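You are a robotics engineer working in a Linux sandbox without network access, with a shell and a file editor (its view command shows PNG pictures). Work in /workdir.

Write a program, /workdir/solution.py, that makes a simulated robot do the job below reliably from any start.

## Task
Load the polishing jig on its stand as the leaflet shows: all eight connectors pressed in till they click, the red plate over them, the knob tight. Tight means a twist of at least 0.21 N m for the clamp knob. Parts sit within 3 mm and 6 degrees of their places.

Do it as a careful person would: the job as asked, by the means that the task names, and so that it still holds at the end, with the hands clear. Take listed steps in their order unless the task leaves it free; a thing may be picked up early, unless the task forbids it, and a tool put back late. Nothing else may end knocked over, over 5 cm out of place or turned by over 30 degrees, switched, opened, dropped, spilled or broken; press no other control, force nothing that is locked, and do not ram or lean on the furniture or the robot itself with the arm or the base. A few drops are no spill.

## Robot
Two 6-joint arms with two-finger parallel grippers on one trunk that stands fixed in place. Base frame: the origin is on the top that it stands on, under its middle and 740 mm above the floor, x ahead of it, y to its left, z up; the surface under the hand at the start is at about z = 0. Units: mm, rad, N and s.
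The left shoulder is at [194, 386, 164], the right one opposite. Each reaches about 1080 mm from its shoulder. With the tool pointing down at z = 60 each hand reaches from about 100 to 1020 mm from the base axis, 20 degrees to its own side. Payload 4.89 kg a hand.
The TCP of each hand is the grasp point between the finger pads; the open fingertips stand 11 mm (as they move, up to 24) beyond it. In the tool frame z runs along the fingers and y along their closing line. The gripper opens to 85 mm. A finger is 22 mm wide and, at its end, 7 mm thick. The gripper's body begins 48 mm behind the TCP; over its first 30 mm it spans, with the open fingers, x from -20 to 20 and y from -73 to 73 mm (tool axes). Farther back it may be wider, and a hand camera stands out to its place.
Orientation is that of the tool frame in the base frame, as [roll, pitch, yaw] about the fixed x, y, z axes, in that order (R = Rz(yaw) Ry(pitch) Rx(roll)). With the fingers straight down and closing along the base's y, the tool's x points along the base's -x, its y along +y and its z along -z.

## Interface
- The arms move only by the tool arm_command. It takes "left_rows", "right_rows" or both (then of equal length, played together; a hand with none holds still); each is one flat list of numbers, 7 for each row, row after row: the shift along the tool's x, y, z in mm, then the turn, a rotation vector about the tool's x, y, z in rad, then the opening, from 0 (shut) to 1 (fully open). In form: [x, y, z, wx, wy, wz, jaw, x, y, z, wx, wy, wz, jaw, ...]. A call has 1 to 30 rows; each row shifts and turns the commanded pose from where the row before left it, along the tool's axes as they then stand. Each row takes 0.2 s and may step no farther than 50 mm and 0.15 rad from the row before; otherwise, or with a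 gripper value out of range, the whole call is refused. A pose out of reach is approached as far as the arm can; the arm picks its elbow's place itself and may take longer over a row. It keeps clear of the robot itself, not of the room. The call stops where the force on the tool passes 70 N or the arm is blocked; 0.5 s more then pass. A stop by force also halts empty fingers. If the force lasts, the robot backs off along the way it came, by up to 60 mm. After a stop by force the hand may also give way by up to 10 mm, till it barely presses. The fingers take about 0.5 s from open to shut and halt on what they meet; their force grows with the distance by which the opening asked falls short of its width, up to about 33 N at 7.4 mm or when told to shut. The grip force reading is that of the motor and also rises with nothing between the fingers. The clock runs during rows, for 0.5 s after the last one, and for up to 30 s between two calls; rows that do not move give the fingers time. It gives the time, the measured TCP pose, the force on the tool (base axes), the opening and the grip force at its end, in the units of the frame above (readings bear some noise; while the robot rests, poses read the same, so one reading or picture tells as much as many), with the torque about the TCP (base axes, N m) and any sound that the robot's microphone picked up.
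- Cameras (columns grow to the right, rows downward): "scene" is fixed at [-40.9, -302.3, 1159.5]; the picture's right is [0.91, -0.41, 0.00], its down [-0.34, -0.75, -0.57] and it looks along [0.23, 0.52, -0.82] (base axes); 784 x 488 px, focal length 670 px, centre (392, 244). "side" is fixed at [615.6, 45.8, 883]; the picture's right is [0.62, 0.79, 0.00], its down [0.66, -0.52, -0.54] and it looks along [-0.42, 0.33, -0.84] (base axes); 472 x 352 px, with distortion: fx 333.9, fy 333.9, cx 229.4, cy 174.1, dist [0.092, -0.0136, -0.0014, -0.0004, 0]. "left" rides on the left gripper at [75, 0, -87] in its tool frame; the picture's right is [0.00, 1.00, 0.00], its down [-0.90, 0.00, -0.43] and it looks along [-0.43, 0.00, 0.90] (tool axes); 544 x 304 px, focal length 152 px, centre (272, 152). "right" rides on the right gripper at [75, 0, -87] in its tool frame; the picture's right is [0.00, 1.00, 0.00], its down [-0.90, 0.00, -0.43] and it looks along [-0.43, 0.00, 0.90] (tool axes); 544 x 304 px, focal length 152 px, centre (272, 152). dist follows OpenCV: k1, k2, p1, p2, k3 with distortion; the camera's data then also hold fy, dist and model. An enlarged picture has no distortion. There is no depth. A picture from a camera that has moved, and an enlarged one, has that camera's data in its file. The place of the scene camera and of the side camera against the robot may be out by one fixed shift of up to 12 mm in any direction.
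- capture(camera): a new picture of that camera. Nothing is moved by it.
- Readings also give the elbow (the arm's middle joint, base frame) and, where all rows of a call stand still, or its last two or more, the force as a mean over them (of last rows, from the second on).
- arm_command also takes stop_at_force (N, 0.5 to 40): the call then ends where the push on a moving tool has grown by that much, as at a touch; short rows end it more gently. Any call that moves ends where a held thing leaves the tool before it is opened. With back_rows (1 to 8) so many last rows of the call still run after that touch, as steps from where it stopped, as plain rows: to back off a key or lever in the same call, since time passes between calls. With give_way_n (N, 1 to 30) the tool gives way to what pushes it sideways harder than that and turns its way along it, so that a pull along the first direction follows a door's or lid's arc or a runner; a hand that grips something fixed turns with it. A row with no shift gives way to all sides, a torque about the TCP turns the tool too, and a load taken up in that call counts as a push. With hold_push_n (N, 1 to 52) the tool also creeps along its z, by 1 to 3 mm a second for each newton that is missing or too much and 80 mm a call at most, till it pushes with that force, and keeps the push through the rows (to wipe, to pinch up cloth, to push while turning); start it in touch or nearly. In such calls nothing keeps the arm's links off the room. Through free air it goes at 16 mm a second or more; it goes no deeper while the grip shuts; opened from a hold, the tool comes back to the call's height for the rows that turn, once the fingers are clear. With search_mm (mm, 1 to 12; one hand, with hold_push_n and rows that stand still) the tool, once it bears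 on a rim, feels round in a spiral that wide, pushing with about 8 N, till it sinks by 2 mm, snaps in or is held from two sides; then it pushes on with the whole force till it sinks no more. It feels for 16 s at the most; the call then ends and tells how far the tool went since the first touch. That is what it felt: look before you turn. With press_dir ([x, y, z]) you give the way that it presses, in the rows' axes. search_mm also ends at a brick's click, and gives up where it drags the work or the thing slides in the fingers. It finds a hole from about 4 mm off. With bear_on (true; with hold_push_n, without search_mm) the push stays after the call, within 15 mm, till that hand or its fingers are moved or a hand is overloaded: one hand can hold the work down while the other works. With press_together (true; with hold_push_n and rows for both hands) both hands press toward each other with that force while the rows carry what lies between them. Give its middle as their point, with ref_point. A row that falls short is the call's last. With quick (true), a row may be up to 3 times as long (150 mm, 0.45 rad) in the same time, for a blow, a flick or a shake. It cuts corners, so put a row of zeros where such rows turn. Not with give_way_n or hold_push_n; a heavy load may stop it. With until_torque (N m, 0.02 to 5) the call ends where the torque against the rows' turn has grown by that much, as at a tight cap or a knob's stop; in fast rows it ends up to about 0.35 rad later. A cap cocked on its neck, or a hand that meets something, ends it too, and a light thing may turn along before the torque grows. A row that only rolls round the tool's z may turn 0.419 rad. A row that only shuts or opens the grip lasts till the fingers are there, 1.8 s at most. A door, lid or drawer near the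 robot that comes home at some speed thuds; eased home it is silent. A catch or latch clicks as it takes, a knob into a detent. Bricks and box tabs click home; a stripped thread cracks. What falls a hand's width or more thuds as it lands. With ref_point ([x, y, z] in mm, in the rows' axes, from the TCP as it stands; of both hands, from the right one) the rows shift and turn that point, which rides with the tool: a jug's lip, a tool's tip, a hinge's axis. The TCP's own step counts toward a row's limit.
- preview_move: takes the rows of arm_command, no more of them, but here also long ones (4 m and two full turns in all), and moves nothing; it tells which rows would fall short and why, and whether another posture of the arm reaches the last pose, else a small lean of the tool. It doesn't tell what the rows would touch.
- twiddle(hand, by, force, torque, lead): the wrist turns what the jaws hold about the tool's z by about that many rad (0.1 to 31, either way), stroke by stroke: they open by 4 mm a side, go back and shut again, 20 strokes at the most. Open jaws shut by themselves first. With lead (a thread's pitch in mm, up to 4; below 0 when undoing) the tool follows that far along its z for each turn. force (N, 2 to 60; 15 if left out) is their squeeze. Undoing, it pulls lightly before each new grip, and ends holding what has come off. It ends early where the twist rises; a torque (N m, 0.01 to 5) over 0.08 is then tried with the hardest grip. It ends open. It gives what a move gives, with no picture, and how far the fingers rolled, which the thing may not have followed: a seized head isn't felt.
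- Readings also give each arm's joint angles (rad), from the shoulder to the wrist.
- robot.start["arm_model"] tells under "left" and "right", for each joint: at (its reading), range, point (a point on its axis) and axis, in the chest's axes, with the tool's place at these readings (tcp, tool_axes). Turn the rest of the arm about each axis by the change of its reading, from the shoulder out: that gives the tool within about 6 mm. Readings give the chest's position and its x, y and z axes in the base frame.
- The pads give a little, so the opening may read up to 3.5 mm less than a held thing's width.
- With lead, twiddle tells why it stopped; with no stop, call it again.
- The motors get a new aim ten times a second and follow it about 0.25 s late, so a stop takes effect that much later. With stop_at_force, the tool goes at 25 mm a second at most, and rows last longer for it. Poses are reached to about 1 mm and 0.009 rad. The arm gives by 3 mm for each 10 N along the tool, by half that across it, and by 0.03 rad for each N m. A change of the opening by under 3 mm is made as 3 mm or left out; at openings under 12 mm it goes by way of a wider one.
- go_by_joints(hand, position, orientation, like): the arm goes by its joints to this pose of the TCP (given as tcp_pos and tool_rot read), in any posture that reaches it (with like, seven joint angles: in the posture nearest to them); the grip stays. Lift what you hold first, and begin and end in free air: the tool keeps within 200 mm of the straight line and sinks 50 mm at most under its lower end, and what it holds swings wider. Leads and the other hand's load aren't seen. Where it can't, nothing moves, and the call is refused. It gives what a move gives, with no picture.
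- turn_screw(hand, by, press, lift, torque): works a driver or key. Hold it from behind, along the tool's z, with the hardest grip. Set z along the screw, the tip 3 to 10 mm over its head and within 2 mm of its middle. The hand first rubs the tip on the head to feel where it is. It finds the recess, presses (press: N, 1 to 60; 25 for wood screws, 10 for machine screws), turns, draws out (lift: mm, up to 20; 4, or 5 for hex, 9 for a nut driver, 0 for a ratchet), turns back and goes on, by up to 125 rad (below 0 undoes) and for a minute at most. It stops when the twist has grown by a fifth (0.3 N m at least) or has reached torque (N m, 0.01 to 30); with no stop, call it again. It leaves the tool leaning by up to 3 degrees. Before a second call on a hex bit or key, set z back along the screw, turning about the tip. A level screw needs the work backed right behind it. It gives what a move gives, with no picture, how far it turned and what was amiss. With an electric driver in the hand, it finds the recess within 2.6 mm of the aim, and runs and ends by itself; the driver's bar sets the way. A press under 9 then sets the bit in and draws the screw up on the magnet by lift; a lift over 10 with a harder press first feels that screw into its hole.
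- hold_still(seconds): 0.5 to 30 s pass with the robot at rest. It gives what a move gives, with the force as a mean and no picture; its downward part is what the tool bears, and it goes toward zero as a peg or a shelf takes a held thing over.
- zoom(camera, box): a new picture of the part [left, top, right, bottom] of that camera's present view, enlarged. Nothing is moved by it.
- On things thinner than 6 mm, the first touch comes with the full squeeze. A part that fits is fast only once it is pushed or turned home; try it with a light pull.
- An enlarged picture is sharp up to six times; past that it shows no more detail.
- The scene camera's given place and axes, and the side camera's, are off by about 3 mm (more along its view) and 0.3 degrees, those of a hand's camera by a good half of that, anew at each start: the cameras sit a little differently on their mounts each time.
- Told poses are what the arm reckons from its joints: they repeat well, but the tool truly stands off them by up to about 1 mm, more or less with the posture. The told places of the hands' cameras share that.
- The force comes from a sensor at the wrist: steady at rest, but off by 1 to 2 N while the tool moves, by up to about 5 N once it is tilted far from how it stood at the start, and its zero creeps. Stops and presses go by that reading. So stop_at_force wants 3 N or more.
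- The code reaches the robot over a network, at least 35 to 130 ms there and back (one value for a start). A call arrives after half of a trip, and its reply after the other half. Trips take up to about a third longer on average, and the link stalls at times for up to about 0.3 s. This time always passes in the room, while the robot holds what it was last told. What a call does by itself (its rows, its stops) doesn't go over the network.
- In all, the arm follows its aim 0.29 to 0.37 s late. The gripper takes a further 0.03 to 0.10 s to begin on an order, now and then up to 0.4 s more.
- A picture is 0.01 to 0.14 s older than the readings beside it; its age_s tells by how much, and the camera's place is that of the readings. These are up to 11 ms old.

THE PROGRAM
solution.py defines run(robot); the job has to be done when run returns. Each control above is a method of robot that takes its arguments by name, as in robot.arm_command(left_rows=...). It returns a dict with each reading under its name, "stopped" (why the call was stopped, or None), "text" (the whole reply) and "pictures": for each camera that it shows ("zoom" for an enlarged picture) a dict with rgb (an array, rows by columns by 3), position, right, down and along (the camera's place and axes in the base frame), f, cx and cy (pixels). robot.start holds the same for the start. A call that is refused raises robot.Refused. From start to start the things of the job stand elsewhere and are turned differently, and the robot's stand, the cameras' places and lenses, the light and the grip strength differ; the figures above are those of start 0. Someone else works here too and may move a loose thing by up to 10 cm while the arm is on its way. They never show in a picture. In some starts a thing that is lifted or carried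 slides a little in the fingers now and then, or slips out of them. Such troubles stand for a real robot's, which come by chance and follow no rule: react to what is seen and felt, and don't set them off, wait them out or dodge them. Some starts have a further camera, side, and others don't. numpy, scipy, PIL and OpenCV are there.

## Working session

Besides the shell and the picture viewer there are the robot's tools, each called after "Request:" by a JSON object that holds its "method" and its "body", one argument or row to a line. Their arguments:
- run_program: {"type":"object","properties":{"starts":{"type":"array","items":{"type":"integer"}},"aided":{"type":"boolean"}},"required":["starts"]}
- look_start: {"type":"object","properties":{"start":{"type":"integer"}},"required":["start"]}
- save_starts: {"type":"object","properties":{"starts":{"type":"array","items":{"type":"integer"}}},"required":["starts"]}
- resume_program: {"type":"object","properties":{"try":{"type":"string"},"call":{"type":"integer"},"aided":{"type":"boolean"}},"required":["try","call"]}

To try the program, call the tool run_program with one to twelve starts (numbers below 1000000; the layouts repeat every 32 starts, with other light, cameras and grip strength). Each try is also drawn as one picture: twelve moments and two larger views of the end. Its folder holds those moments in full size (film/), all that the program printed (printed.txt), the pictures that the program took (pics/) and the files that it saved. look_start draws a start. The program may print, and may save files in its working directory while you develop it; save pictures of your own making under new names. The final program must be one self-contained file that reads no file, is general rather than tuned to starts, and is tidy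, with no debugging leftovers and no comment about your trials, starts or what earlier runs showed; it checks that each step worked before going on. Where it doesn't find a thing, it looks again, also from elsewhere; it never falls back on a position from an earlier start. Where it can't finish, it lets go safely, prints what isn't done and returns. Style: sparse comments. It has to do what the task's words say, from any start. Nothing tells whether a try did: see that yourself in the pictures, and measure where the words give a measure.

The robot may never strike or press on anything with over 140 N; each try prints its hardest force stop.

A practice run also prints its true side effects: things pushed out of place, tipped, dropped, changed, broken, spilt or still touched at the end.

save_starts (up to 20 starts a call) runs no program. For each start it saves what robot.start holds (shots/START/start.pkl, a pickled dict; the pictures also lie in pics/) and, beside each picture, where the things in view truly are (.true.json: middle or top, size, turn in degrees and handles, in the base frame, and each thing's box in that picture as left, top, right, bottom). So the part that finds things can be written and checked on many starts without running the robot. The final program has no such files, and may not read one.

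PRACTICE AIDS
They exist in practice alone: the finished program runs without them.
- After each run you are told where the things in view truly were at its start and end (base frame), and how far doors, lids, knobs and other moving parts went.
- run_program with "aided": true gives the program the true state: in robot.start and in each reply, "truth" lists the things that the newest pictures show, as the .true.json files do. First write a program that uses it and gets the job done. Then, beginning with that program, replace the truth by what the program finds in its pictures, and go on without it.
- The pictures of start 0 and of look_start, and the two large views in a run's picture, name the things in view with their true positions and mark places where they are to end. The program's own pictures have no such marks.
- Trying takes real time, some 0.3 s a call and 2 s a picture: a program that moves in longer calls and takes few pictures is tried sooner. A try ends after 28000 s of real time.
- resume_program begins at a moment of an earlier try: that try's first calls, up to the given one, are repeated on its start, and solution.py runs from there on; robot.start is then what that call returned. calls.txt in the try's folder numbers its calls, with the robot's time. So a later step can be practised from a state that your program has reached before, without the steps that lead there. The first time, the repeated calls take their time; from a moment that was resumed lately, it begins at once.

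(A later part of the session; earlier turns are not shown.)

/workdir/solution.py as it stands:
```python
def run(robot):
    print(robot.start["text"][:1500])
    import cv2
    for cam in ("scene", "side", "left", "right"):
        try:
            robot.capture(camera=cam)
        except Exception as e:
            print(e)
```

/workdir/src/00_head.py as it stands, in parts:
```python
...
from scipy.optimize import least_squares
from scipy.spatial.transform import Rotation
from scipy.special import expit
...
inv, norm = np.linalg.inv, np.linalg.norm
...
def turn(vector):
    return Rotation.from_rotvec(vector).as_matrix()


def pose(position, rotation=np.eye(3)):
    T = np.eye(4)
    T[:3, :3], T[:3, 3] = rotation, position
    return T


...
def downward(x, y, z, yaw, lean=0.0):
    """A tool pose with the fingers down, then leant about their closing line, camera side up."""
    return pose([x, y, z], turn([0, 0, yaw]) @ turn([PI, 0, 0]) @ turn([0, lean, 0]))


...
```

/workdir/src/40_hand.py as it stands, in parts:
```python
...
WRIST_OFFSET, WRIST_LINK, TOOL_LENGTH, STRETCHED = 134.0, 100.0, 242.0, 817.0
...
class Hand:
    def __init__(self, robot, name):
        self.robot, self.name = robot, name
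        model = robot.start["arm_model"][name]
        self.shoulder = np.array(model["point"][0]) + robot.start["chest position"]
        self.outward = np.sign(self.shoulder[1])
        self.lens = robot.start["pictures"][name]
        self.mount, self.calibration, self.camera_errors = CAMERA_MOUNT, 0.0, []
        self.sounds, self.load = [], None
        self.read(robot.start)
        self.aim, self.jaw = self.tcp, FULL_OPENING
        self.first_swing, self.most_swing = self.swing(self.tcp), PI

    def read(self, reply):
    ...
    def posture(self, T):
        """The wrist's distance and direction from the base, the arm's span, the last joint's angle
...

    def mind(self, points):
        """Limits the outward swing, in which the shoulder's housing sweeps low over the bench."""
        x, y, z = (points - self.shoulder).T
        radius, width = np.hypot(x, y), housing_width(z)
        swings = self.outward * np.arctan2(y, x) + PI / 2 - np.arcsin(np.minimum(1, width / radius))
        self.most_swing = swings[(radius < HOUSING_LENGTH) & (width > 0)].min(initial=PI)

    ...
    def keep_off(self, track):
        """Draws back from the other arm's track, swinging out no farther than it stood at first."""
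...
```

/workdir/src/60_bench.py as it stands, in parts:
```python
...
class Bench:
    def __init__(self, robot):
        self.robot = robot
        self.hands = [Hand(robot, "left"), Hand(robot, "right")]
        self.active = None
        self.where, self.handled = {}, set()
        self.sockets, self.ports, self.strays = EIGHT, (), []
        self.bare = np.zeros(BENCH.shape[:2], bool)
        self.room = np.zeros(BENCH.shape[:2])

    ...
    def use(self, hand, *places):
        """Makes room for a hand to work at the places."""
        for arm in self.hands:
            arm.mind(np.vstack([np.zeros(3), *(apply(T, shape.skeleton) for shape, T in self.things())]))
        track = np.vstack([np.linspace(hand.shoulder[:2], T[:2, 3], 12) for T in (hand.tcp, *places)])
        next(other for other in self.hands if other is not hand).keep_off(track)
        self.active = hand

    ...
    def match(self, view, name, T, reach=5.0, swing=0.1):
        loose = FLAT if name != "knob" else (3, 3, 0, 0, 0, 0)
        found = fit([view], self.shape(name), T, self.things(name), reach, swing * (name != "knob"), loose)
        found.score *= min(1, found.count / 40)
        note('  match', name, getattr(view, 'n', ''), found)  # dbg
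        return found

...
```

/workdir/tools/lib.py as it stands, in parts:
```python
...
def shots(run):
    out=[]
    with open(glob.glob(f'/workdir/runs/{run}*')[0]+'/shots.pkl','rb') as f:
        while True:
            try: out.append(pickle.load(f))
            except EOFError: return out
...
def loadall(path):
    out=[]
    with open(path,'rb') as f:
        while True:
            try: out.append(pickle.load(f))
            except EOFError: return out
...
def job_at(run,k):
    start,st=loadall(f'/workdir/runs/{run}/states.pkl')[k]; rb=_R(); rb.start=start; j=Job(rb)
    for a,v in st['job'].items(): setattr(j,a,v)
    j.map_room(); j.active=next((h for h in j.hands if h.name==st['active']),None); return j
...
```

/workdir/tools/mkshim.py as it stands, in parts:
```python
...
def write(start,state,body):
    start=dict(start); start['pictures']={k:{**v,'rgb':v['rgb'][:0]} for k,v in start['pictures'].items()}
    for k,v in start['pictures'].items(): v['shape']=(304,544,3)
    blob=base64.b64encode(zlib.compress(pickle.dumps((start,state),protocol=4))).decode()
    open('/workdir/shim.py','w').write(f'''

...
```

View /workdir/out/t.png

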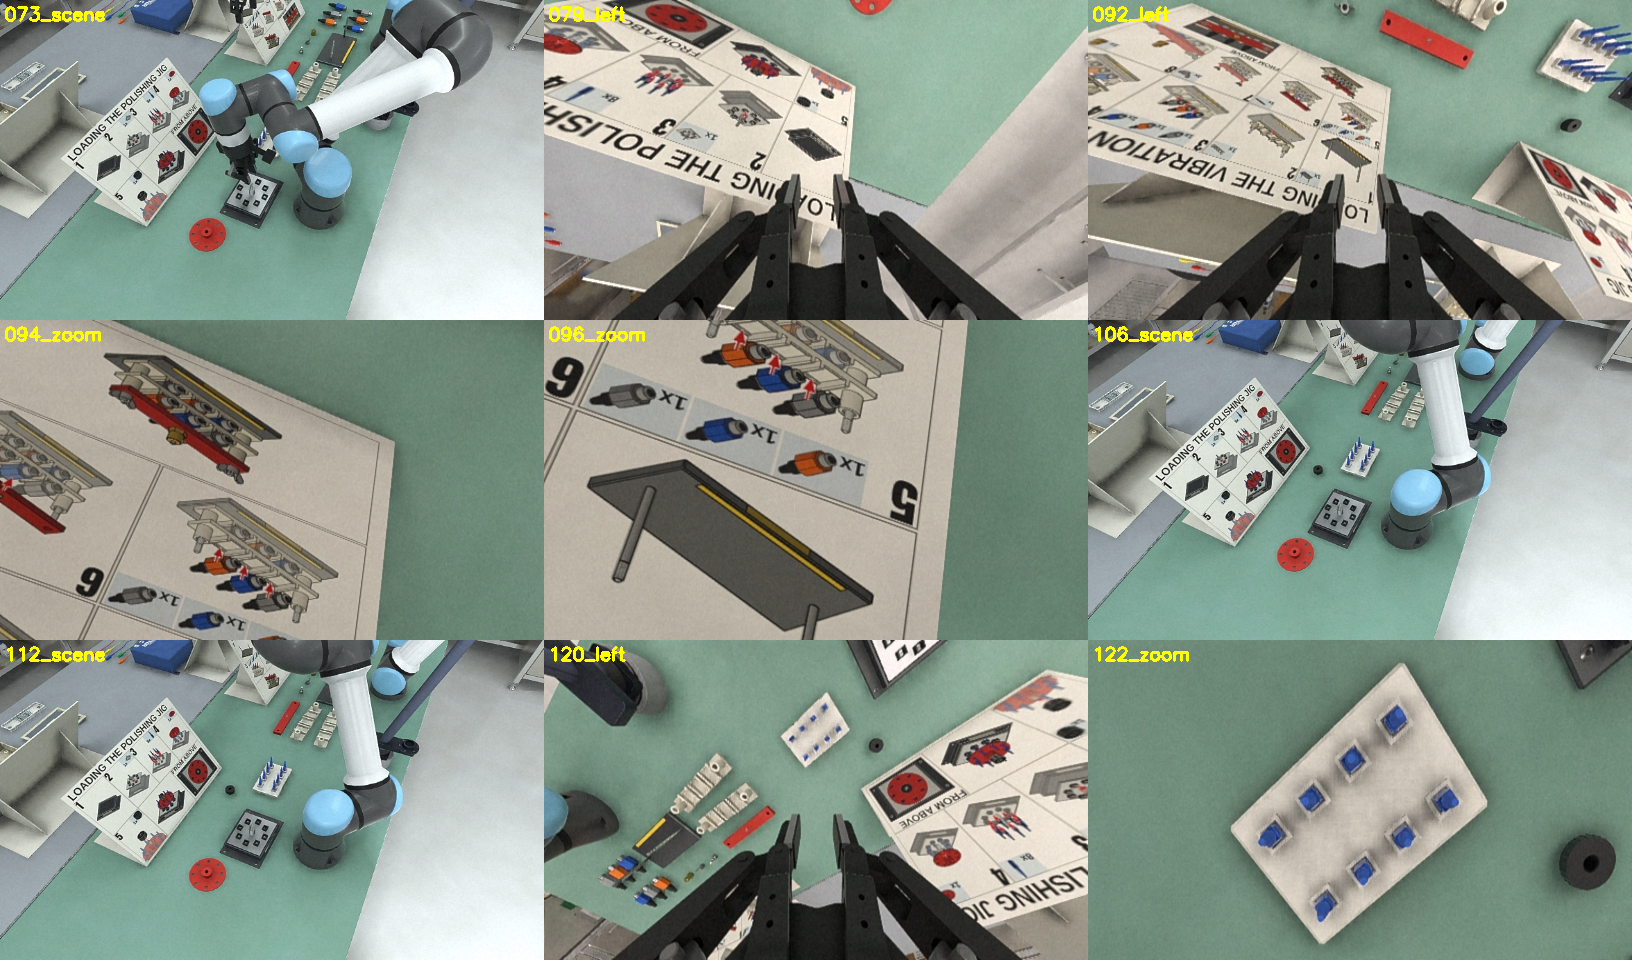

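Request:
{"method": "resume_program", "body": {
  "try": "027_start54",
  "call": 88
}}

```text
start 54: the program ran to its end; ended at 94 s after 4 calls; force stops 1, the hardest at 98 N; side effects: none; picture: runs/028_start54/film.png
truly, at the start (base frame, mm): eight-port jig middle [117.0, 663.0, 34.0], turned -135.0 degrees; hold-down plate middle [310.0, 632.0, 11.0], turned -65.0 degrees; clamp knob middle [394.0, 342.0, 10.0], turned 161.0 degrees; unpolished connector middle [262.0, 286.0, 44.0], turned -88.0 degrees; unpolished connector middle [263.0, 256.0, 44.0], turned -88.0 degrees; unpolished connector middle [264.0, 226.0, 44.0], turned -88.0 degrees; unpolished connector middle [265.0, 196.0, 44.0], turned -88.0 degrees; unpolished connector middle [310.0, 287.0, 44.0], turned -88.0 degrees; unpolished connector middle [311.0, 257.0, 44.0], turned -88.0 degrees; unpolished connector middle [312.0, 227.0, 44.0], turned -88.0 degrees; unpolished connector middle [313.0, 197.0, 44.0], turned -88.0 degrees; leaflet middle [568.0, 470.0, 133.0], turned -91.0 degrees; clamp bar middle [370.0, -75.0, 10.0], turned -89.0 degrees; plug saddle middle [290.0, -75.0, 18.0], turned -92.0 degrees; connector holder middle [288.0, 241.0, 13.0], turned -88.0 degrees; leaflet middle [569.0, -320.0, 133.0], turned -90.0 degrees
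truly, at the end (base frame, mm): eight-port jig middle [250.0, 470.0, 56.0], turned 90.0 degrees; hold-down plate middle [310.0, 632.0, 11.0], turned -65.0 degrees; clamp knob middle [394.0, 342.0, 10.0], turned 161.0 degrees; unpolished connector middle [262.0, 286.0, 44.0], turned -88.0 degrees; unpolished connector middle [263.0, 256.0, 44.0], turned -88.0 degrees; unpolished connector middle [264.0, 226.0, 44.0], turned -88.0 degrees; unpolished connector middle [265.0, 196.0, 44.0], turned -88.0 degrees; unpolished connector middle [310.0, 287.0, 44.0], turned -88.0 degrees; unpolished connector middle [311.0, 257.0, 44.0], turned -88.0 degrees; unpolished connector middle [312.0, 227.0, 44.0], turned -88.0 degrees; unpolished connector middle [313.0, 197.0, 44.0], turned -88.0 degrees; leaflet middle [569.0, -320.0, 133.0], turned -90.0 degrees; clamp bar middle [370.0, -75.0, 10.0], turned -89.0 degrees; plug saddle middle [290.0, -75.0, 18.0], turned -92.0 degrees; fixture base middle [250.0, -320.0, 57.0], turned -90.0 degrees; orange field plug middle [352.0, -490.0, 14.0], turned -88.0 degrees
time: 94.2
left_tcp_pos: [479.0, -153.0, 299.7]
left_tool_rot: [-3.14, -0.114, 3.079]
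left_force: [0.2, -0.3, -0.2]
left_ft_torque: [0.04, -0.05, -0.03]
left_opening: 28.4
left_grasp_force: 0.1
left_joint angles: [0.724, 0.557, 0.0, 0.953, 1.421, 1.499, 0.658]
left_elbow: [223.2, 265.9, 525.0]
right_tcp_pos: [463.4, -282.1, 317.4]
right_tool_rot: [-3.133, 0.063, -2.978]
right_force: [-0.4, -0.2, -0.6]
right_ft_torque: [0.03, -0.03, -0.03]
right_opening: 85.2
right_grasp_force: 0.1
right_joint angles: [0.007, -0.243, 0.0, 1.874, 1.695, 1.569, -0.155]
right_elbow: [-42.0, -414.0, 577.0]
left joints allow a turn about the tool's z of: [3.665, -2.269]
chest position: [-0.2, 0.2, 164.0]
chest axes: [[1.0, 0.0004, 0.0], [-0.0004, 1.0, 0.0], [0.0, 0.0, 1.0]]
stops so far: 1, the hardest at 98 N
stopped in row 8 (left hand): the force on the tool passed its limit at 98 N (the readings are from after the stop) (hand on the other arm); the commanded pose is now the measured one
```

```bash
cd /workdir && cp out/final_a.py solution.py && cat build.sh && ls src tools && ls runs/026_start44 && cat src/*dev* 2>/dev/null | head -120; head -c 1500 runs/026_start44/printed.txt
```

```text
#!/bin/bash
# build.sh [final]
cd /workdir
if [ "$1" = final ]; then cat src/*.py | grep -v '# dbg$' > solution.py; else cat src/*.py tools/dbg.py $1 > solution.py; fi
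python3 -m py_compile solution.py
src:
00_head.py
10_shapes.py
15_parts.py
20_fit.py
30_find.py
35_loose.py
40_hand.py
50_plan.py
60_bench.py
62_handling.py
65_stray.py
70_job.py

tools:
ba.py
ba2.py
base.py
dbg.py
ev
geo.py
lg
lib.py
mkshim.py
mont.py
pics.py
sm
snaps.py
stray_data.py
summ.py
t_cal.py
t_con.py
t_flip.py
t_house.py
t_knob.py
t_lay.py
t_lay0.py
t_pl.py
t_plan.py
t_right.py
t_spot.py
t_steep.py
t_stray.py
t_tum0.py
t_tum1.py
which.py
calls.txt
film
film.png
log.txt
pics
printed.txt
shots.pkl
solution.py
states.pkl
The jig is loaded and its knob is tight.
```

```bash
cd /workdir && cat tools/sm; echo ----; cat tools/ev; echo ----; cat tools/lib.py | head -60; python3 - <<'E'
import pickle,json
s=pickle.load(open('/workdir/shots/0/start.pkl','rb'))
print(json.dumps(s['arm_model'],default=lambda o:o.tolist())[:2500])
E
```

```text
#!/bin/bash
# sm RUNNO: short summary of each start
for d in /workdir/runs/$1_start*; do
  echo "$(basename $d) snaps $(grep -c -E "^!.*'heard'.*(snap|click)" $d/log.txt) presses $(grep -c '^  pressed [-0-9]' $d/log.txt) pushed $(grep -c '^  pushed' $d/log.txt) twist $(grep '^  twist' $d/log.txt | awk '{print $4}' | sort -g | tail -1) n $(grep -c '^  twist' $d/log.txt) thud $(grep -c thud $d/log.txt) | $(grep SETBACK $d/log.txt | cut -d' ' -f2- | tr '\n' ';' | cut -c1-400)"
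done
----
#!/bin/bash
# ev RUN [from to]: the events of a run
grep -n -E '^(STEP|SETBACK|STRAY|PLAN|KNOB|  (gripped|set down|stray again|pushed|pressed|in hand))' /workdir/runs/$1/log.txt | cut -c1-190 | sed -n "${2:-1},${3:-9999}p"
----
import sys,pickle,glob,json,time,os; sys.path.insert(0,'/workdir/tools')
for _f in sorted(glob.glob('/workdir/src/*.py')): exec(compile(open(_f).read(),_f,'exec'))
from geo import tile
np.set_printoptions(suppress=True,linewidth=200,precision=2)
NAMES={'eight-port jig':'jig','hold-down plate':'plate','clamp knob':'knob','connector holder':'holder'}
def truth(s):
    T={};con=set();leaf=set()
    for f in glob.glob(f'/workdir/shots/{s}/pics/*.true.json'):
        for t in json.load(open(f))['things']:
            if t['name'] in NAMES: T[NAMES[t['name']]]=(*t['centre'][:2],t['yaw'])
            if t['name']=='unpolished connector': con.add((*t['centre'][:2],t['yaw']))
    if 'holder' not in T and len(con)==8: T['holder']=tuple(np.mean(list(con),0))
    return T
def draw(v,shape,T,others=(),sc=1,im=None):
    e=Edges(v,shape,T,others,.8); im=cv2.resize(v.rgb,None,fx=sc,fy=sc) if im is None else im
    if not len(e.points): return im
    o,c=e.peaks()
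    for p,k,oo in zip(e.pixels,c,o): cv2.circle(im,tuple(np.round((p*sc-.5)*8).astype(int)),6,(255,255,0) if k and abs(oo)<1.2 else (255,0,255),-1,cv2.LINE_AA,3)
    return im
def shots(run):
    out=[]
    with open(glob.glob(f'/workdir/runs/{run}*')[0]+'/shots.pkl','rb') as f:
        while True:
            try: out.append(pickle.load(f))
            except EOFError: return out
def sview(c): return View(c,c['frame'])
def note(*a): pass
def true_held(*a): return ''
def loadall(path):
    out=[]
    with open(path,'rb') as f:
        while True:
            try: out.append(pickle.load(f))
            except EOFError: return out
class _R: pass
def job_at(run,k):
    start,st=loadall(f'/workdir/runs/{run}/states.pkl')[k]; rb=_R(); rb.start=start; j=Job(rb)
    for a,v in st['job'].items(): setattr(j,a,v)
    j.map_room(); j.active=next((h for h in j.hands if h.name==st['active']),None); return j
def V(c): return View(c,c['frame'],[(gripper(round(c['w'])),c['tcp']@SIDEWAYS)])
def overlay(sights,T):
    row=[]
    for s in sights:
        im=s.view.rgb.copy(); d=beyond(s.view,s.pixels.reshape(-1,2),T).reshape(304,544); im[np.abs(d)<.2]=(255,255,0)
        c=s.view.project(apply(T,[0,0,27.5])); row.append(cv2.resize(cv2.getRectSubPix(im,(200,200),tuple(map(float,c))),None,fx=2,fy=2))
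    return np.hstack(row)
{"left": {"at": [-1.32505, -0.23667, 0.0, 1.98706, 1.75249, 1.57167, -1.32523], "range": [[-2.96706, 2.96706], [-1.65806, 1.95477], [0.0, 0.0], [0.03491, 2.86234], [-1.15192, 4.76475], [-2.96706, 2.96706], [-3.05433, 3.05433]], "point": [[60.0, 420.0, 0.0], [193.9, 386.4, 0.0], [193.9, 386.4, 0.0], [42.5, 321.7, 413.2], [136.4, 695.8, 343.1], [259.6, 664.9, 343.1], [283.9, 762.1, 243.3]], "axis": [[0.0, 0.0, -1.0], [-0.9699, 0.2433, 0.0], [0.0, 0.0, 0.0], [-0.9699, 0.2433, 0.0], [0.9699, -0.2433, 0.0], [0.2433, 0.9699, 0.002], [0.0004, -0.0022, 1.0]], "slides": [false, false, false, false, false, false, false], "tcp": [283.8, 762.4, 101.3], "tool_axes": [[-1.0, 0.0002, 0.0004], [0.0002, 1.0, 0.0022], [-0.0004, 0.0022, -1.0]]}, "right": {"at": [0.64804, 0.30631, 0.0, 1.39923, 1.70536, 1.57045, 0.64822], "range": [[-2.96706, 2.96706], [-1.65806, 1.95477], [0.0, 0.0], [0.03491, 2.86234], [-1.15192, 4.76475], [-2.96706, 2.96706], [-3.05433, 3.05433]], "point": [[60.0, -420.0, 0.0], [-23.3, -310.0, 0.0], [-23.3, -310.0, 0.0], [157.9, -337.1, 405.3], [467.6, -102.6, 352.6], [391.0, -1.3, 352.6], [470.7, 59.0, 252.6]], "axis": [[0.0, 0.0, 1.0], [-0.6036, 0.7973, 0.0], [0.0, 0.0, 0.0], [-0.6036, 0.7973, 0.0], [0.6036, -0.7973, 0.0], [-0.7973, -0.6036, 0.0001], [-0.0003, 0.0001, -1.0]], "slides": [false, false, false, false, false, false, false], "tcp": [470.6, 59.0, 110.6], "tool_axes": [[-1.0, 0.0002, 0.0003], [0.0002, 1.0, 0.0001], [-0.0003, 0.0001, -1.0]]}}
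```

```bash
cd /workdir && cat tools/dbg.py; head -30 runs/026_start44/log.txt | cut -c1-220; ls -d runs/*/ | wc -l; ls runs/*/log.txt | wc -l; grep -l "other arm" runs/*/log.txt
```

```text
import pickle as _pk, time as _time
np.set_printoptions(suppress=True, linewidth=200, precision=2)
SHOTS = []
_T0 = _time.time()
def _fmt(x):
    if isinstance(x, Fit): return f"{_fmt(x.T)} sc {x.score:.2f} n {x.count}"
    if isinstance(x, np.ndarray) and x.shape == (4, 4): return f"[{x[0,3]:.1f} {x[1,3]:.1f} {x[2,3]:.1f} y{np.degrees(yaw_of(x)):.1f} t{np.degrees(tilt_of(x)):.1f}]"
    if isinstance(x, np.ndarray) and x.ndim == 1: return '[' + ' '.join(f'{v:.2f}' if abs(v) < 10 else f'{v:.1f}' for v in x) + ']'
    return round(float(x), 2) if isinstance(x, (float, np.floating)) else x
def note(*a):
    with open('log.txt', 'a') as f: print(*map(_fmt, a), file=f)
_look = Hand.look
def _look2(self, *a, **k):
    v = _look(self, *a, **k)
    d = dict(rgb=v.rgb, f=v.f, cx=v.centre[0], cy=v.centre[1], frame=v.frame, tcp=self.tcp, w=self.opening, hand=self.name, t=self.time, mount=self.mount)
    with open('shots.pkl', 'ab') as f: _pk.dump(d, f)
    SHOTS.append(1); v.n = len(SHOTS) - 1
    return v
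Hand.look = _look2
_read = Hand.read
def _read2(self, r):
    _read(self, r); self.time = r['time']
    extra = {k[:40]: (v[:150].replace('stopped in ', '').replace('the force on the tool changed by as much as was asked; the commanded pose now lies', 'FORCE')[:110] if isinstance(v, str) else v) for k, v in r.items() if not k.startswith(('hardest', 'stops so', 'left_', 'right_', 'chest', 'stopped in', 'left j', 'right j')) and k not in ('text', 'time', 'pictures', 'truth', 'arm_model') and v}
    note('!' if extra else '.', r['time'], self.name[0], self.tcp[:3, 3], 'f', self.force, 'tq', self.torque, 'w', self.opening, extra or '')
    return r
Hand.read = _read2
_cal = Hand.calibrate
def _cal2(self):
    _cal(self); note('CAL', self.name, self.calibration, self.mount[:3, 3] - CAMERA_MOUNT[:3, 3])
Hand.calibrate = _cal2
_run = run
def run(robot):
    try: _run(robot)
    finally: note('REAL', _time.time() - _T0)
TRUTH = [[]]
_TN = dict(jig='eight-port jig', plate='hold-down plate', knob='clamp knob', connector='unpolished connector')
_MID = dict(jig=34.5, plate=11, knob=10, connector=27.5)
class _Spy:
    def __init__(s, r): s.r = r; s.start = r.start; s.Refused = r.Refused
    def __getattr__(s, k):
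        f = getattr(s.r, k)
        def g(**kw):
            out = f(**kw)
            if k in ('zoom', 'capture') and 'truth' in out: TRUTH[0] = out['truth']
            return out
        return g
def true_held(tool, name, held):
    if not len(TRUTH[0]): return ''
    L = TRUTH[0]['things'] if isinstance(TRUTH[0], dict) else TRUTH[0]
    p = apply(tool @ held, [0, 0, _MID[name]])
    L = [t for t in L if t['name'] == _TN[name]]
    if not L: return ''
    t = min(L, key=lambda t: norm(t['centre'] - p))
    return f"{_fmt((t['centre'] - p) @ tool[:3, :3])} yaw {wrap(t['yaw'] - np.degrees(yaw_of(tool @ held)), 180):.0f} tilt {t.get('tilt')}"
def checkpoint(job, label):
    t = max(h.time for h in job.hands)
    note('STEP', label, t)
    st = dict(job={k: v for k, v in vars(job).items() if k not in ('robot', 'hands', 'active', 'room')}, active=job.active and job.active.name, time=t, label=label)
    for h in job.hands: st[h.name] = {k: getattr(h, k) for k in ('mount', 'calibration', 'camera_errors', 'jaw', 'aim', 'first_swing')}
    start = {**job.robot.start, 'pictures': {k: {**v, 'rgb': v['rgb'][:0]} for k, v in job.robot.start['pictures'].items()}}
    with open('states.pkl', 'ab') as f: _pk.dump((start, st), f)
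def slipped(job, step): pass
_run2 = run
def run(robot): _run2(_Spy(robot))
def undo_test(*a): pass
def sabotage(*a): pass
def wedge_test(goal, load): return goal
def tilts():
    L = TRUTH[0]['things'] if isinstance(TRUTH[0], dict) else TRUTH[0]
    return [t.get('tilt') for t in L if t['name'] == _TN['connector']]
_load_plate = Job.load_plate
def load_plate(self):
    note('TILTS', tilts()); return _load_plate(self)
Job.load_plate = load_plate
. 0.0 l [295.7 770.5 309.8] f [0.00 0.00 0.00] tq [0.00 0.00 0.00] w 85.2 
. 0.0 r [384.8 53.7 291.5] f [0.00 0.00 0.00] tq [0.00 0.00 0.00] w 85.2 
. 0.9 l [295.5 770.9 319.8] f [0.30 0.60 -0.50] tq [-0.08 0.04 -0.01] w 85.2 
. 2.1 r [384.8 53.6 319.9] f [0.00 0.80 -0.20] tq [-0.13 0.00 -0.01] w 85.2 
STEP load_jig 2.1
. 6.8 l [351.6 404.9 300.6] f [0.50 0.30 0.50] tq [-0.05 0.08 0.02] w 85.2 
. 7.8 l [351.6 405.0 300.6] f [0.33 0.40 0.45] tq [-0.04 0.04 0.00] w 85.2 
. 8.8 l [351.6 404.9 300.6] f [0.27 0.36 0.41] tq [-0.06 0.04 0.02] w 85.2 
CAL left 0.99 [-0.38 1.08 -0.71]
. 10.0 l [351.6 404.9 300.6] f [0.32 0.40 0.45] tq [-0.04 0.01 0.01] w 85.2 
. 11.3 l [351.6 404.9 300.6] f [0.30 0.38 0.47] tq [-0.09 0.06 0.01] w 85.2 
  match stand 2 [299.4 419.0 0.2 y90.2 t0.0] sc 0.74 n 202
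FOUND stand [299.4 419.0 0.2 y90.2 t0.0]
. 15.9 l [202.8 672.9 300.4] f [0.00 0.30 0.60] tq [-0.03 -0.02 -0.01] w 85.2 
. 17.0 l [202.9 672.8 300.4] f [-0.07 0.39 0.45] tq [-0.05 0.00 0.00] w 85.2 
. 18.2 l [202.9 672.8 300.4] f [-0.11 0.37 0.45] tq [-0.06 -0.04 0.00] w 85.2 
  match jig 4 [167.9 636.8 0.4 y67.4 t0.0] sc 1.00 n 362
FOUND jig [167.9 636.8 0.4 y67.4 t0.0]
PLAN left None 3 -> None 3 hold 0 lean 0.0 cost 0.05 0.02
. 23.8 l [299.1 419.2 150.8] f [0.50 0.40 0.40] tq [-0.06 0.07 0.00] w 85.2 
. 24.8 l [299.1 419.5 150.8] f [0.38 0.26 0.51] tq [-0.03 0.02 0.00] w 85.2 
  match stand 5 [299.4 419.8 -0.2 y90.2 t0.0] sc 1.00 n 158
. 28.1 l [168.2 637.1 150.5] f [0.20 0.00 0.10] tq [0.01 0.03 0.02] w 85.2 
. 29.2 l [168.3 636.9 150.5] f [0.37 0.17 0.02] tq [-0.01 0.04 0.01] w 85.2 
  match jig 6 [168.1 637.4 0.3 y67.4 t0.0] sc 1.00 n 401
. 30.7 l [168.3 636.9 150.5] f [0.36 0.16 0.02] tq [-0.04 0.07 0.01] w 30.4 
. 31.6 l [168.3 637.0 150.5] f [0.40 0.20 0.00] tq [-0.01 0.04 0.00] w 30.4 
. 36.6 l [167.9 637.2 49.9] f [-0.10 0.20 0.60] tq [-0.02 0.00 0.01] w 30.4 
. 37.5 l [168.1 637.1 44.8] f [-0.50 0.30 0.80] tq [-0.04 -0.08 0.02] w 30.4 
. 38.7 l [168.1 637.1 44.7] f [-0.58 0.32 0.88] tq [-0.03 -0.09 0.03] w 0.0 
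118
102
runs/015_start18/log.txt
runs/015_start7/log.txt
runs/016_start22/log.txt
runs/016_start26/log.txt
runs/016_start3/log.txt
runs/016_start9/log.txt
runs/017_start17/log.txt
runs/018_start12/log.txt
runs/018_start7/log.txt
runs/020_start1/log.txt
runs/020_start13/log.txt
runs/021_start13/log.txt
runs/025_start13/log.txt
runs/025_start18/log.txt
runs/025_start8/log.txt
runs/026_start49/log.txt
```

```bash
cd /workdir && grep -h "other arm" runs/*/log.txt | cut -c1-260 | sed 's/f \[.*w [0-9.]* //' | head -40; for f in runs/02[0-6]*/log.txt; do grep -H "other arm" $f | cut -c1-110; done
```

```text
    preview right [324.9 292.2 300.0 y-110.4 t0.0] 8 right hand would fall short: row 7, 8 (row 7: the arm would meet the other arm; short by 36.0 mm and 0.017 rad; no clear posture reaches the last pose from here; it does with the tool turned by [0.087, 0.244
    preview left [144.1 -306.0 135.2 y105.0 t0.0] 19 left hand would fall short: row 18, 19, 20, 21, 22 (row 18: the arm would meet the other arm; short by 75.0 mm and 0.087 rad; no clear posture reaches the last pose from here)
    preview left [144.1 -306.0 135.2 y120.0 t0.0] 19 left hand would fall short: row 18, 19, 20, 21, 22 (row 18: the arm would meet the other arm; short by 75.0 mm and 0.087 rad; no clear posture reaches the last pose from here)
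    preview left [144.1 -306.0 135.2 y90.0 t0.0] 19 left hand would fall short: row 18, 19, 20, 21, 22 (row 18: the arm would meet the other arm; short by 75.0 mm and 0.105 rad; another posture of the arm reaches the last pose)
    preview left [144.1 -306.0 135.2 y90.0 t0.0] 19 left hand would fall short: row 18, 19, 20, 21, 22 (row 18: the arm would meet the other arm; short by 73.0 mm and 0.105 rad; another posture of the arm reaches the last pose)
    preview left [144.1 -306.0 135.2 y90.0 t0.0] 19 left hand would fall short: row 18, 19, 20, 21, 22 (row 18: the arm would meet the other arm; short by 75.0 mm and 0.105 rad; another posture of the arm reaches the last pose)
    preview left [144.1 -306.0 135.2 y135.0 t0.0] 19 left hand would fall short: row 18, 19, 20, 21, 22 (row 18: the arm would meet the other arm; short by 75.0 mm and 0.087 rad; no clear posture reaches the last pose from here)
    preview left [144.1 -306.0 135.2 y75.0 t0.0] 19 left hand would fall short: row 18, 19, 20, 21, 22 (row 18: the arm would meet the other arm; short by 75.0 mm and 0.105 rad; another posture of the arm reaches the last pose)
    preview left [144.1 -306.0 135.2 y75.0 t0.0] 19 left hand would fall short: row 18, 19, 20, 21, 22 (row 18: the arm would meet the other arm; short by 75.0 mm and 0.105 rad; another posture of the arm reaches the last pose)
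    preview left [144.1 -306.0 135.2 y75.0 t0.0] 19 left hand would fall short: row 18, 19, 20, 21, 22 (row 18: the arm would meet the other arm; short by 75.0 mm and 0.105 rad; another posture of the arm reaches the last pose)
    preview left [144.1 -306.0 135.2 y150.0 t0.0] 19 left hand would fall short: row 18, 19, 20, 21, 22 (row 18: the arm would meet the other arm; short by 75.0 mm and 0.07 rad; no clear posture reaches the last pose from here)
    preview left [144.1 -306.0 135.2 y60.0 t0.0] 19 left hand would fall short: row 18, 19, 20, 21, 22 (row 18: the arm would meet the other arm; short by 76.0 mm and 0.122 rad; another posture of the arm reaches the last pose)
    preview left [144.1 -306.0 135.2 y60.0 t0.0] 19 left hand would fall short: row 18, 19, 20, 21, 22 (row 18: the arm would meet the other arm; short by 76.0 mm and 0.122 rad; another posture of the arm reaches the last pose)
    preview left [144.1 -306.0 135.2 y60.0 t0.0] 19 left hand would fall short: row 18, 19, 20, 21, 22 (row 18: the arm would meet the other arm; short by 75.0 mm and 0.122 rad; another posture of the arm reaches the last pose)
    preview left [144.1 -306.0 135.2 y165.0 t0.0] 19 left hand would fall short: row 18, 19, 20, 21, 22 (row 18: the arm would meet the other arm; short by 75.0 mm and 0.07 rad; no clear posture reaches the last pose from here)
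    preview left [144.1 -306.0 135.2 y45.0 t0.0] 19 left hand would fall short: row 18, 19, 20, 21, 22 (row 18: the arm would meet the other arm; short by 73.0 mm and 0.122 rad; another posture of the arm reaches the last pose)
    preview left [144.1 -306.0 135.2 y45.0 t0.0] 19 left hand would fall short: row 18, 19, 20, 21, 22 (row 18: the arm would meet the other arm; short by 73.0 mm and 0.122 rad; another posture of the arm reaches the last pose)
    preview left [144.1 -306.0 135.2 y45.0 t0.0] 19 left hand would fall short: row 18, 19, 20, 21, 22 (row 18: the arm would meet the other arm; short by 73.0 mm and 0.122 rad; another posture of the arm reaches the last pose)
    preview left [144.1 -306.0 135.2 y180.0 t0.0] 19 left hand would fall short: row 18, 19, 20, 21, 22 (row 18: the arm would meet the other arm; short by 75.0 mm and 0.07 rad; no clear posture reaches the last pose from here)
    preview left [144.1 -306.0 135.2 y30.0 t0.0] 19 left hand would fall short: row 18, 19, 20, 21, 22 (row 18: the arm would meet the other arm; short by 75.0 mm and 0.122 rad; another posture of the arm reaches the last pose)
    preview left [144.1 -306.0 135.2 y30.0 t0.0] 19 left hand would fall short: row 18, 19, 20, 21, 22 (row 18: the arm would meet the other arm; short by 75.0 mm and 0.122 rad; another posture of the arm reaches the last pose)
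    preview left [144.1 -306.0 135.2 y30.0 t0.0] 19 left hand would fall short: row 18, 19, 20, 21, 22 (row 18: the arm would meet the other arm; short by 75.0 mm and 0.122 rad; another posture of the arm reaches the last pose)
    preview left [144.1 -306.0 135.2 y-165.0 t0.0] 19 left hand would fall short: row 18, 19, 20, 21, 22 (row 18: the arm would meet the other arm; short by 75.0 mm and 0.052 rad; no clear posture reaches the last pose from here; it does with the tool turned b
    preview left [144.1 -306.0 135.2 y15.0 t0.0] 19 left hand would fall short: row 18, 19, 20, 21, 22 (row 18: the arm would meet the other arm; short by 75.0 mm and 0.14 rad; another posture of the arm reaches the last pose)
    preview left [144.1 -306.0 135.2 y15.0 t0.0] 19 left hand would fall short: row 18, 19, 20, 21, 22 (row 18: the arm would meet the other arm; short by 75.0 mm and 0.14 rad; another posture of the arm reaches the last pose)
    preview left [144.1 -306.0 135.2 y15.0 t0.0] 19 left hand would fall short: row 18, 19, 20, 21, 22 (row 18: the arm would meet the other arm; short by 75.0 mm and 0.14 rad; another posture of the arm reaches the last pose)
    preview left [144.1 -306.0 135.2 y-150.0 t0.0] 19 left hand would fall short: row 18, 19, 20, 21, 22 (row 18: the arm would meet the other arm; short by 75.0 mm and 0.035 rad; no clear posture reaches the last pose from here; it does with the tool turned b
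    preview left [144.1 -306.0 135.2 y0.0 t0.0] 19 left hand would fall short: row 18, 19, 20, 21, 22 (row 18: the arm would meet the other arm; short by 75.0 mm and 0.157 rad; no clear posture reaches the last pose from here)
    preview left [144.1 -306.0 135.2 y-15.0 t0.0] 19 left hand would fall short: row 18, 19, 20, 21, 22 (row 18: the arm would meet the other arm; short by 76.0 mm and 0.157 rad; no clear posture reaches the last pose from here)
    preview left [144.1 -306.0 135.2 y-30.0 t0.0] 19 left hand would fall short: row 18, 19, 20, 21, 22 (row 18: the arm would meet the other arm; short by 75.0 mm and 0.157 rad; no clear posture reaches the last pose from here)
    preview left [144.1 -306.0 135.2 y-105.0 t0.0] 19 left hand would fall short: row 18, 19, 20, 21, 22 (row 18: the arm would meet the other arm; short by 75.0 mm and 0.035 rad; no clear posture reaches the last pose from here; it does with the tool turned b
    preview left [144.1 -306.0 135.2 y-45.0 t0.0] 19 left hand would fall short: row 18, 19, 20, 21, 22 (row 18: the arm would meet the other arm; short by 75.0 mm and 0.157 rad; no clear posture reaches the last pose from here)
    preview left [144.1 -306.0 135.2 y-135.0 t0.0] 19 left hand would fall short: row 18, 19, 20, 21, 22 (row 18: the arm would meet the other arm; short by 73.0 mm and 0.035 rad; no clear posture reaches the last pose from here; it does with the tool turned b
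    preview left [144.1 -306.0 135.2 y-90.0 t0.0] 19 left hand would fall short: row 18, 19, 20, 21, 22 (row 18: the arm would meet the other arm; short by 75.0 mm and 0.017 rad; no clear posture reaches the last pose from here; it does with the tool turned by
    preview left [144.1 -306.0 135.2 y-120.0 t0.0] 19 left hand would fall short: row 18, 19, 20, 21, 22 (row 18: the arm would meet the other arm; short by 76.0 mm and 0.035 rad; no clear posture reaches the last pose from here; it does with the tool turned b
    preview left [144.5 -307.4 135.1 y105.0 t5.7] 19 left hand would fall short: row 18, 19, 20, 21, 22 (row 18: the arm would meet the other arm; short by 130.0 mm and 0.157 rad; no clear posture reaches the last pose from here)
    preview left [144.9 -307.3 135.1 y120.0 t5.7] 19 left hand would fall short: row 18, 19, 20, 21, 22 (row 18: the arm would meet the other arm; short by 125.0 mm and 0.157 rad; no clear posture reaches the last pose from here)
    preview left [143.4 -304.7 135.1 y120.0 t5.7] 19 left hand would fall short: row 20, 21, 22 (row 20: the arm would meet the other arm; short by 74.0 mm and 0.0 rad; no clear posture reaches the last pose from here)
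    preview left [144.1 -307.5 135.1 y90.0 t5.7] 19 left hand would fall short: row 18, 19, 20, 21, 22 (row 18: the arm would meet the other arm; short by 133.0 mm and 0.192 rad; no clear posture reaches the last pose from here; it does with the tool turned by
    preview left [147.5 -335.2 300.0 y96.6 t0.0] 3 left hand would fall short: row 2, 3 (row 2: the arm would meet the other arm; short by 28.0 mm and 0.14 rad; no clear posture reaches the last pose from here; it does with the tool turned by [-0.157, -0.209, 
runs/020_start1/log.txt:    preview right [190.4 224.2 300.0 y-101.4 t0.0] 4 right hand would fall short: row 
runs/020_start1/log.txt:    preview right [206.3 302.6 300.0 y-101.4 t0.0] 6 right hand would fall short: row 
runs/020_start13/log.txt:    preview right [309.7 297.8 300.0 y-109.2 t0.0] 7 right hand would fall short: row
runs/020_start13/log.txt:    preview right [291.6 245.7 300.0 y-109.2 t0.0] 7 right hand would fall short: row
runs/021_start13/log.txt:    preview right [301.8 585.0 117.8 y89.5 t36.6] 15 right hand would fall short: row
runs/021_start13/log.txt:    preview right [301.8 585.0 117.8 y89.5 t36.6] 15 right hand would fall short: row
runs/021_start13/log.txt:    preview right [301.8 585.0 117.8 y89.5 t36.6] 15 right hand would fall short: row
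runs/021_start13/log.txt:    preview right [288.0 582.3 121.0 y94.9 t36.9] 15 right hand would fall short: row
runs/021_start13/log.txt:    preview right [288.0 582.3 121.0 y94.9 t36.9] 15 right hand would fall short: row
runs/021_start13/log.txt:    preview right [288.0 582.3 121.0 y94.9 t36.9] 15 right hand would fall short: row
runs/021_start13/log.txt:    preview right [298.0 585.2 118.1 y91.0 t36.1] 15 right hand would fall short: row
runs/021_start13/log.txt:    preview right [298.0 585.2 118.1 y91.0 t36.1] 15 right hand would fall short: row
runs/021_start13/log.txt:    preview right [298.0 585.2 118.1 y91.0 t36.1] 15 right hand would fall short: row
runs/021_start13/log.txt:    preview right [284.0 582.6 121.2 y96.3 t36.8] 15 right hand would fall short: row
runs/021_start13/log.txt:    preview right [284.0 582.6 121.2 y96.3 t36.8] 15 right hand would fall short: row
runs/021_start13/log.txt:    preview right [284.0 582.6 121.2 y96.3 t36.8] 15 right hand would fall short: row
runs/021_start13/log.txt:    preview right [295.6 585.2 118.2 y92.5 t35.8] 15 right hand would fall short: row
runs/021_start13/log.txt:    preview right [295.6 585.2 118.2 y92.5 t35.8] 15 right hand would fall short: row
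runs/021_start13/log.txt:    preview right [295.6 585.2 118.2 y92.5 t35.8] 15 right hand would fall short: row
runs/021_start13/log.txt:    preview right [301.7 585.1 118.0 y88.9 t36.2] 15 right hand would fall short: row
runs/021_start13/log.txt:    preview right [301.7 585.1 118.0 y88.9 t36.2] 15 right hand would fall short: row
runs/021_start13/log.txt:    preview right [301.7 585.1 118.0 y88.9 t36.2] 15 right hand would fall short: row
runs/021_start13/log.txt:    preview right [288.0 582.6 121.2 y94.3 t36.5] 15 right hand would fall short: row
runs/021_start13/log.txt:    preview right [288.0 582.6 121.2 y94.3 t36.5] 15 right hand would fall short: row
runs/021_start13/log.txt:    preview right [288.0 582.6 121.2 y94.3 t36.5] 15 right hand would fall short: row
runs/025_start13/log.txt:    preview right [303.5 585.5 117.9 y90.5 t36.4] 17 right hand would fall short: row
runs/025_start13/log.txt:    preview right [303.5 585.5 117.9 y90.5 t36.4] 17 right hand would fall short: row
runs/025_start13/log.txt:    preview right [303.5 585.5 117.9 y90.5 t36.4] 17 right hand would fall short: row
runs/025_start13/log.txt:    preview right [400.8 251.8 117.8 y178.3 t36.7] 12 right hand would fall short: ro
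runs/025_start13/log.txt:    preview right [400.8 251.8 117.8 y-1.7 t36.7] 12 right hand would fall short: row
runs/025_start13/log.txt:    preview right [298.1 586.9 118.1 y89.2 t36.1] 17 right hand would fall short: row
runs/025_start13/log.txt:    preview right [298.1 586.9 118.1 y89.2 t36.1] 17 right hand would fall short: row
runs/025_start13/log.txt:    preview right [298.1 586.9 118.1 y89.2 t36.1] 17 right hand would fall short: row
runs/025_start18/log.txt:    preview left [301.6 -300.8 300.0 y108.5 t0.0] 6 left hand would fall short: row 5
runs/025_start18/log.txt:    preview left [284.2 -248.9 300.0 y108.5 t0.0] 5 left hand would fall short: row 4
runs/025_start8/log.txt:    preview left [463.4 -224.4 300.0 y122.1 t0.0] 13 left hand would fall short: row 1
runs/025_start8/log.txt:    preview left [463.4 -224.4 300.0 y122.1 t0.0] 13 left hand would fall short: row 1
runs/025_start8/log.txt:    preview left [463.4 -224.4 300.0 y122.1 t0.0] 14 left hand would fall short: row 1
runs/025_start8/log.txt:    preview left [463.4 -224.4 300.0 y122.1 t0.0] 14 left hand would fall short: row 1
runs/026_start49/log.txt:    preview right [84.7 180.5 300.0 y-92.4 t0.0] 9 right hand would fall short: row 8
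runs/026_start49/log.txt:    preview right [88.0 260.4 300.0 y-92.4 t0.0] 10 right hand would fall short: row 
runs/026_start49/log.txt:    preview right [84.7 180.5 300.0 y-23.6 t0.0] 11 right hand would fall short: row 
runs/026_start49/log.txt:    preview right [84.7 180.5 300.0 y-161.1 t0.0] 9 right hand would fall short: row 
runs/026_start49/log.txt:    preview left [-10.8 -165.7 300.0 y83.1 t0.0] 10 left hand would fall short: row 4
runs/026_start49/log.txt:    preview left [-10.8 -165.7 300.0 y83.1 t0.0] 10 left hand would fall short: row 4
runs/026_start49/log.txt:    preview left [-10.8 -165.7 300.0 y83.1 t0.0] 10 left hand would fall short: row 4
runs/026_start49/log.txt:    preview left [-20.4 -245.1 300.0 y83.1 t0.0] 10 left hand would fall short: row 3
runs/026_start49/log.txt:    preview left [-10.8 -165.7 300.0 y14.4 t0.0] 13 left hand would fall short: row 5
runs/026_start49/log.txt:    preview left [-10.8 -165.7 300.0 y14.4 t0.0] 13 left hand would fall short: row 5
runs/026_start49/log.txt:    preview left [-10.8 -165.7 300.0 y14.4 t0.0] 13 left hand would fall short: row 5
runs/026_start49/log.txt:    preview left [-10.8 -165.7 300.0 y151.9 t0.0] 7 left hand would fall short: row 4
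runs/026_start49/log.txt:    preview left [-10.8 -165.7 300.0 y151.9 t0.0] 7 left hand would fall short: row 4
runs/026_start49/log.txt:    preview left [-10.8 -165.7 300.0 y151.9 t0.0] 7 left hand would fall short: row 3
```

```bash
cd /workdir && cp -r src out/src_027 && grep -n "def swing" -B3 -A3 src/40_hand.py && grep -n "def way_to" -A18 src/40_hand.py && grep -n "self.hands = " -A3 src/60_bench.py && python3 - <<'E'
p='/workdir/src/40_hand.py'
s=open(p).read()
s=s.replace('''    def mind(self, points):
''','''    def bones(self, T):
        """Points along the arm, from its base to the TCP."""
        _, azimuth, span, _, _ = self.posture(T)
        ahead, left, up = turn([0, 0, azimuth]).T
        aside = -self.outward * WRIST_OFFSET * left
        wrist = T[:3, 3] - TOOL_LENGTH * T[:3, 2]
        chord = wrist - aside - WRIST_LINK * ahead - self.shoulder
        bend = np.sqrt(max(0, STRETCHED ** 2 - span ** 2)) * np.cross(chord, left) / norm(chord)
        elbow = self.shoulder + (chord + bend) / 2
        joints = [self.shoulder - 150 * up, self.shoulder, self.shoulder + aside, elbow + aside, elbow,
                  self.shoulder + chord, wrist - WRIST_LINK * ahead, wrist, T[:3, 3]]
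        return np.linspace(joints[:-1], joints[1:], 10).reshape(-1, 3)

    def nearest_approach(self, path):
        """How close the arm comes to the other one."""
        return cdist(np.vstack([self.bones(T) for T in path]), self.other.bones(self.other.tcp)).min()

    def mind(self, points):
''')
s=s.replace("        self.sounds, self.load = [], None\n","        self.sounds, self.load, self.other = [], None, None\n")
open(p,'w').write(s)
p='/workdir/src/00_head.py'
s=open(p).read()
s=s.replace("from scipy.spatial.transform","from scipy.spatial.distance import cdist\nfrom scipy.spatial.transform")
open(p,'w').write(s)
p='/workdir/src/60_bench.py'
s=open(p).read()
s=s.replace('''        self.active = None
        self.where''','''        self.hands[0].other, self.hands[1].other = reversed(self.hands)
        self.active = None
        self.where''')
s=s.replace("next(other for other in self.hands if other is not hand).keep_off(track)","hand.other.keep_off(track)")
open(p,'w').write(s)
E
cat > tools/t_apart.py <<'E'
from lib import *
import re
j=job_at('026_start44',0); L,R=j.hands
def P(pos,rpy): return pose(pos,Rotation.from_euler('xyz',rpy).as_matrix())
L.tcp=P([479.0,-153.0,299.7],[-3.14,-0.114,3.079]); R.tcp=P([463.4,-282.1,317.4],[-3.133,0.063,-2.978])
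print('knock',L.nearest_approach([L.tcp]))
print('elbows',L.bones(L.tcp)[4],[223.2,265.9,525.0],R.bones(R.tcp)[4],[-42,-414,577])
res=[]
for d in sorted(glob.glob('/workdir/runs/02[0-6]_*'))+sorted(glob.glob('/workdir/runs/01[5-9]_*')):
    if not os.path.exists(d+'/log.txt'): continue
    cur={}; best=(1e9,); seen=set(); tl={}
    S=[(c['t'],c['hand'][0],c['tcp']) for c in loadall(d+'/shots.pkl')] if os.path.exists(d+'/shots.pkl') else []
    sh={(t,h):T for t,h,T in S}
    for l in open(d+'/log.txt'):
        m=re.match(r'[.!] ([\d.]+) ([lr]) \[([^\]]*)\]',l)
        if not m: continue
        p=np.array(m[3].split(),float); t=float(m[1])
        cur[m[2]]=sh.get((t,m[2]),downward(*p,0))
        if len(cur)<2: continue
        key=tuple(np.rint(np.r_[cur['l'][:3,3],cur['r'][:3,3],cur[m[2]][:3,2]*50]/8))
        if key in seen or (p[2]<140 and (t,m[2]) not in sh): continue
        seen.add(key); R.tcp=cur['r']; g=L.nearest_approach([cur['l']])
        if g<best[0]: best=(g,t,cur['l'][:3,3],cur['r'][:3,3],m[2])
    res.append((best,os.path.basename(d)))
for b,d in sorted(res,key=lambda r:r[0][0])[:32]: print(d,round(b[0]),*b[1:])
E
python3 tools/t_apart.py
```

```text
121-        span = np.hypot(out - WRIST_LINK * link @ ahead, joint - self.shoulder[2])
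122-        return out, azimuth, span, np.arctan2(link @ T[:3, 1], -link @ T[:3, 0]), min(joint, wrist[2])
123-
124:    def swing(self, T):
125-        return self.outward * self.posture(T)[1]
126-
127-    def mind(self, points):
195:    def way_to(self, B, then=(), opening=None):
196-        """A route that the arm can follow to B and on through the further poses, or None."""
197-        for keep_out, height in ((240, 0), (320, 0), (280, HIGH)):
198-            path = self.route(self.aim, B, keep_out, height)
199-            if max(map(self.swing, path)) > max(self.most_swing, self.swing(self.aim) + 0.01):
200-                continue
201-            text = self.preview([*path, *then], opening)
202-            if "short" not in text:
203-                return path
204-            note('    preview', self.name, B, len(path), text[:260])  # dbg
205-            if "no clear posture" in text:
206-                break
207-        return None
208-
209-    def can_work(self, tool, part, opening):
210-        """Whether the arm gets down to a pose from the travel height, with some play."""
211-        inward = self.shoulder[:2] - tool[:2, 3]
212-        play = 3 * inward / norm(inward)
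213-        then = [backed(tool, 30), shifted(tool, *play, -4), shifted(tool, *-play)]
37:        self.hands = [Hand(robot, "left"), Hand(robot, "right")]
38-        self.active = None
39-        self.where, self.handled = {}, set()
40-        self.sockets, self.ports, self.strays = EIGHT, (), []
knock 130.6053156068378
elbows [217.04 280.96 511.86] [223.2, 265.9, 525.0] [ -60.76 -420.95  555.82] [-42, -414, 577]
018_start3 4 2196.8 [197.  782.  319.5] [136.5 336.7 300.4] r
015_start18 96 35.9 [-140.   643.3  320.8] [307.3 243.  299.1] r
025_start8 105 839.1 [ 458.3 -213.3  299.4] [ 630.6 -286.3  319.7] l
018_start1 115 729.3 [629.6 286.2 320.5] [469.2 190.2 299.8] r
020_start25 122 395.5 [ 414.4 -251.9  300.3] [ 629.9 -284.9  318.9] l
026_start49 123 553.9 [ 200.7 -191.6  319.3] [ 629.8 -286.8  319.1] l
016_start4 124 504.2 [360.2 420.4 319.8] [ 94.2 150.  300.4] r
017_start17 125 516.1 [ 201.1 -190.   320.1] [ 630.1 -286.1  319.1] l
025_start18 132 22.9 [630.1 285.8 319.7] [324.67 292.02 298.78] r
017_start18 132 21.0 [629.5 285.7 320. ] [325.2 292.4 298.8] r
021_start18 132 20.8 [629.4 285.9 320. ] [324.7 292.4 298.5] r
020_start18 133 20.8 [629.5 285.9 320.1] [324.6 291.6 299.1] r
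026_start50 133 23.6 [630.  285.4 320.5] [327.9 290.3 299.8] r
022_start37 137 706.4 [  61.6 -152.2  300.1] [ 480.6 -286.2  319.8] l
022_start36 140 562.9 [479.9 286.2 320.1] [ 64.8 150.5 299.7] r
025_start4 142 183.0 [480.3 285.7 319.8] [119.3 175.2 300.5] r
020_start0 145 1250.8 [ 387.7 -266.   300.4] [ 630.4 -285.1  319.2] l
018_start4 153 486.4 [480.1 286.5 320. ] [ 95.5 147.6 300.1] r
026_start44 174 45.4 [168.1 637.4 200.4] [384.8  53.6 319.9] l
017_start12 177 47.8 [167.6 637.9 200.2] [385.5  46.2 326.9] l
020_start1 179 22.7 [630.  286.9 320.1] [185.8 121.5 300. ] r
021_start1 179 22.6 [630.1 287.  320.4] [185.8 121.4 299.4] r
017_start1 179 22.7 [629.9 286.9 319.6] [185.9 121.1 299.6] r
018_start12 180 30.4 [168.1 639.  150.5] [385.5  46.2 326.9] l
016_start12 181 30.6 [168.1 639.2 150.4] [385.5  46.2 326.9] l
022_start33 192 579.3 [ 338.8 -287.8  298.5] [ 438.5 -647.8  318.4] l
016_start28 197 30.3 [100.6 628.  150.1] [473.5  34.8 319.5] l
026_start47 209 84.6 [ 351.  -181.   300.1] [ 630.  -286.3  320.6] l
022_start41 211 27.8 [148.4 635.6 150.2] [465.5  89.6 320.4] l
026_start46 214 461.2 [480.6 285.9 320.1] [ 87.33  75.03 138.94] r
018_start2 215 124.4 [ 530.8 -177.1  298.3] [ 329.6 -286.5  319.7] l
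020_start15 216 53.0 [113.2 705.8 299.2] [386.1  47.4 320. ] l
```

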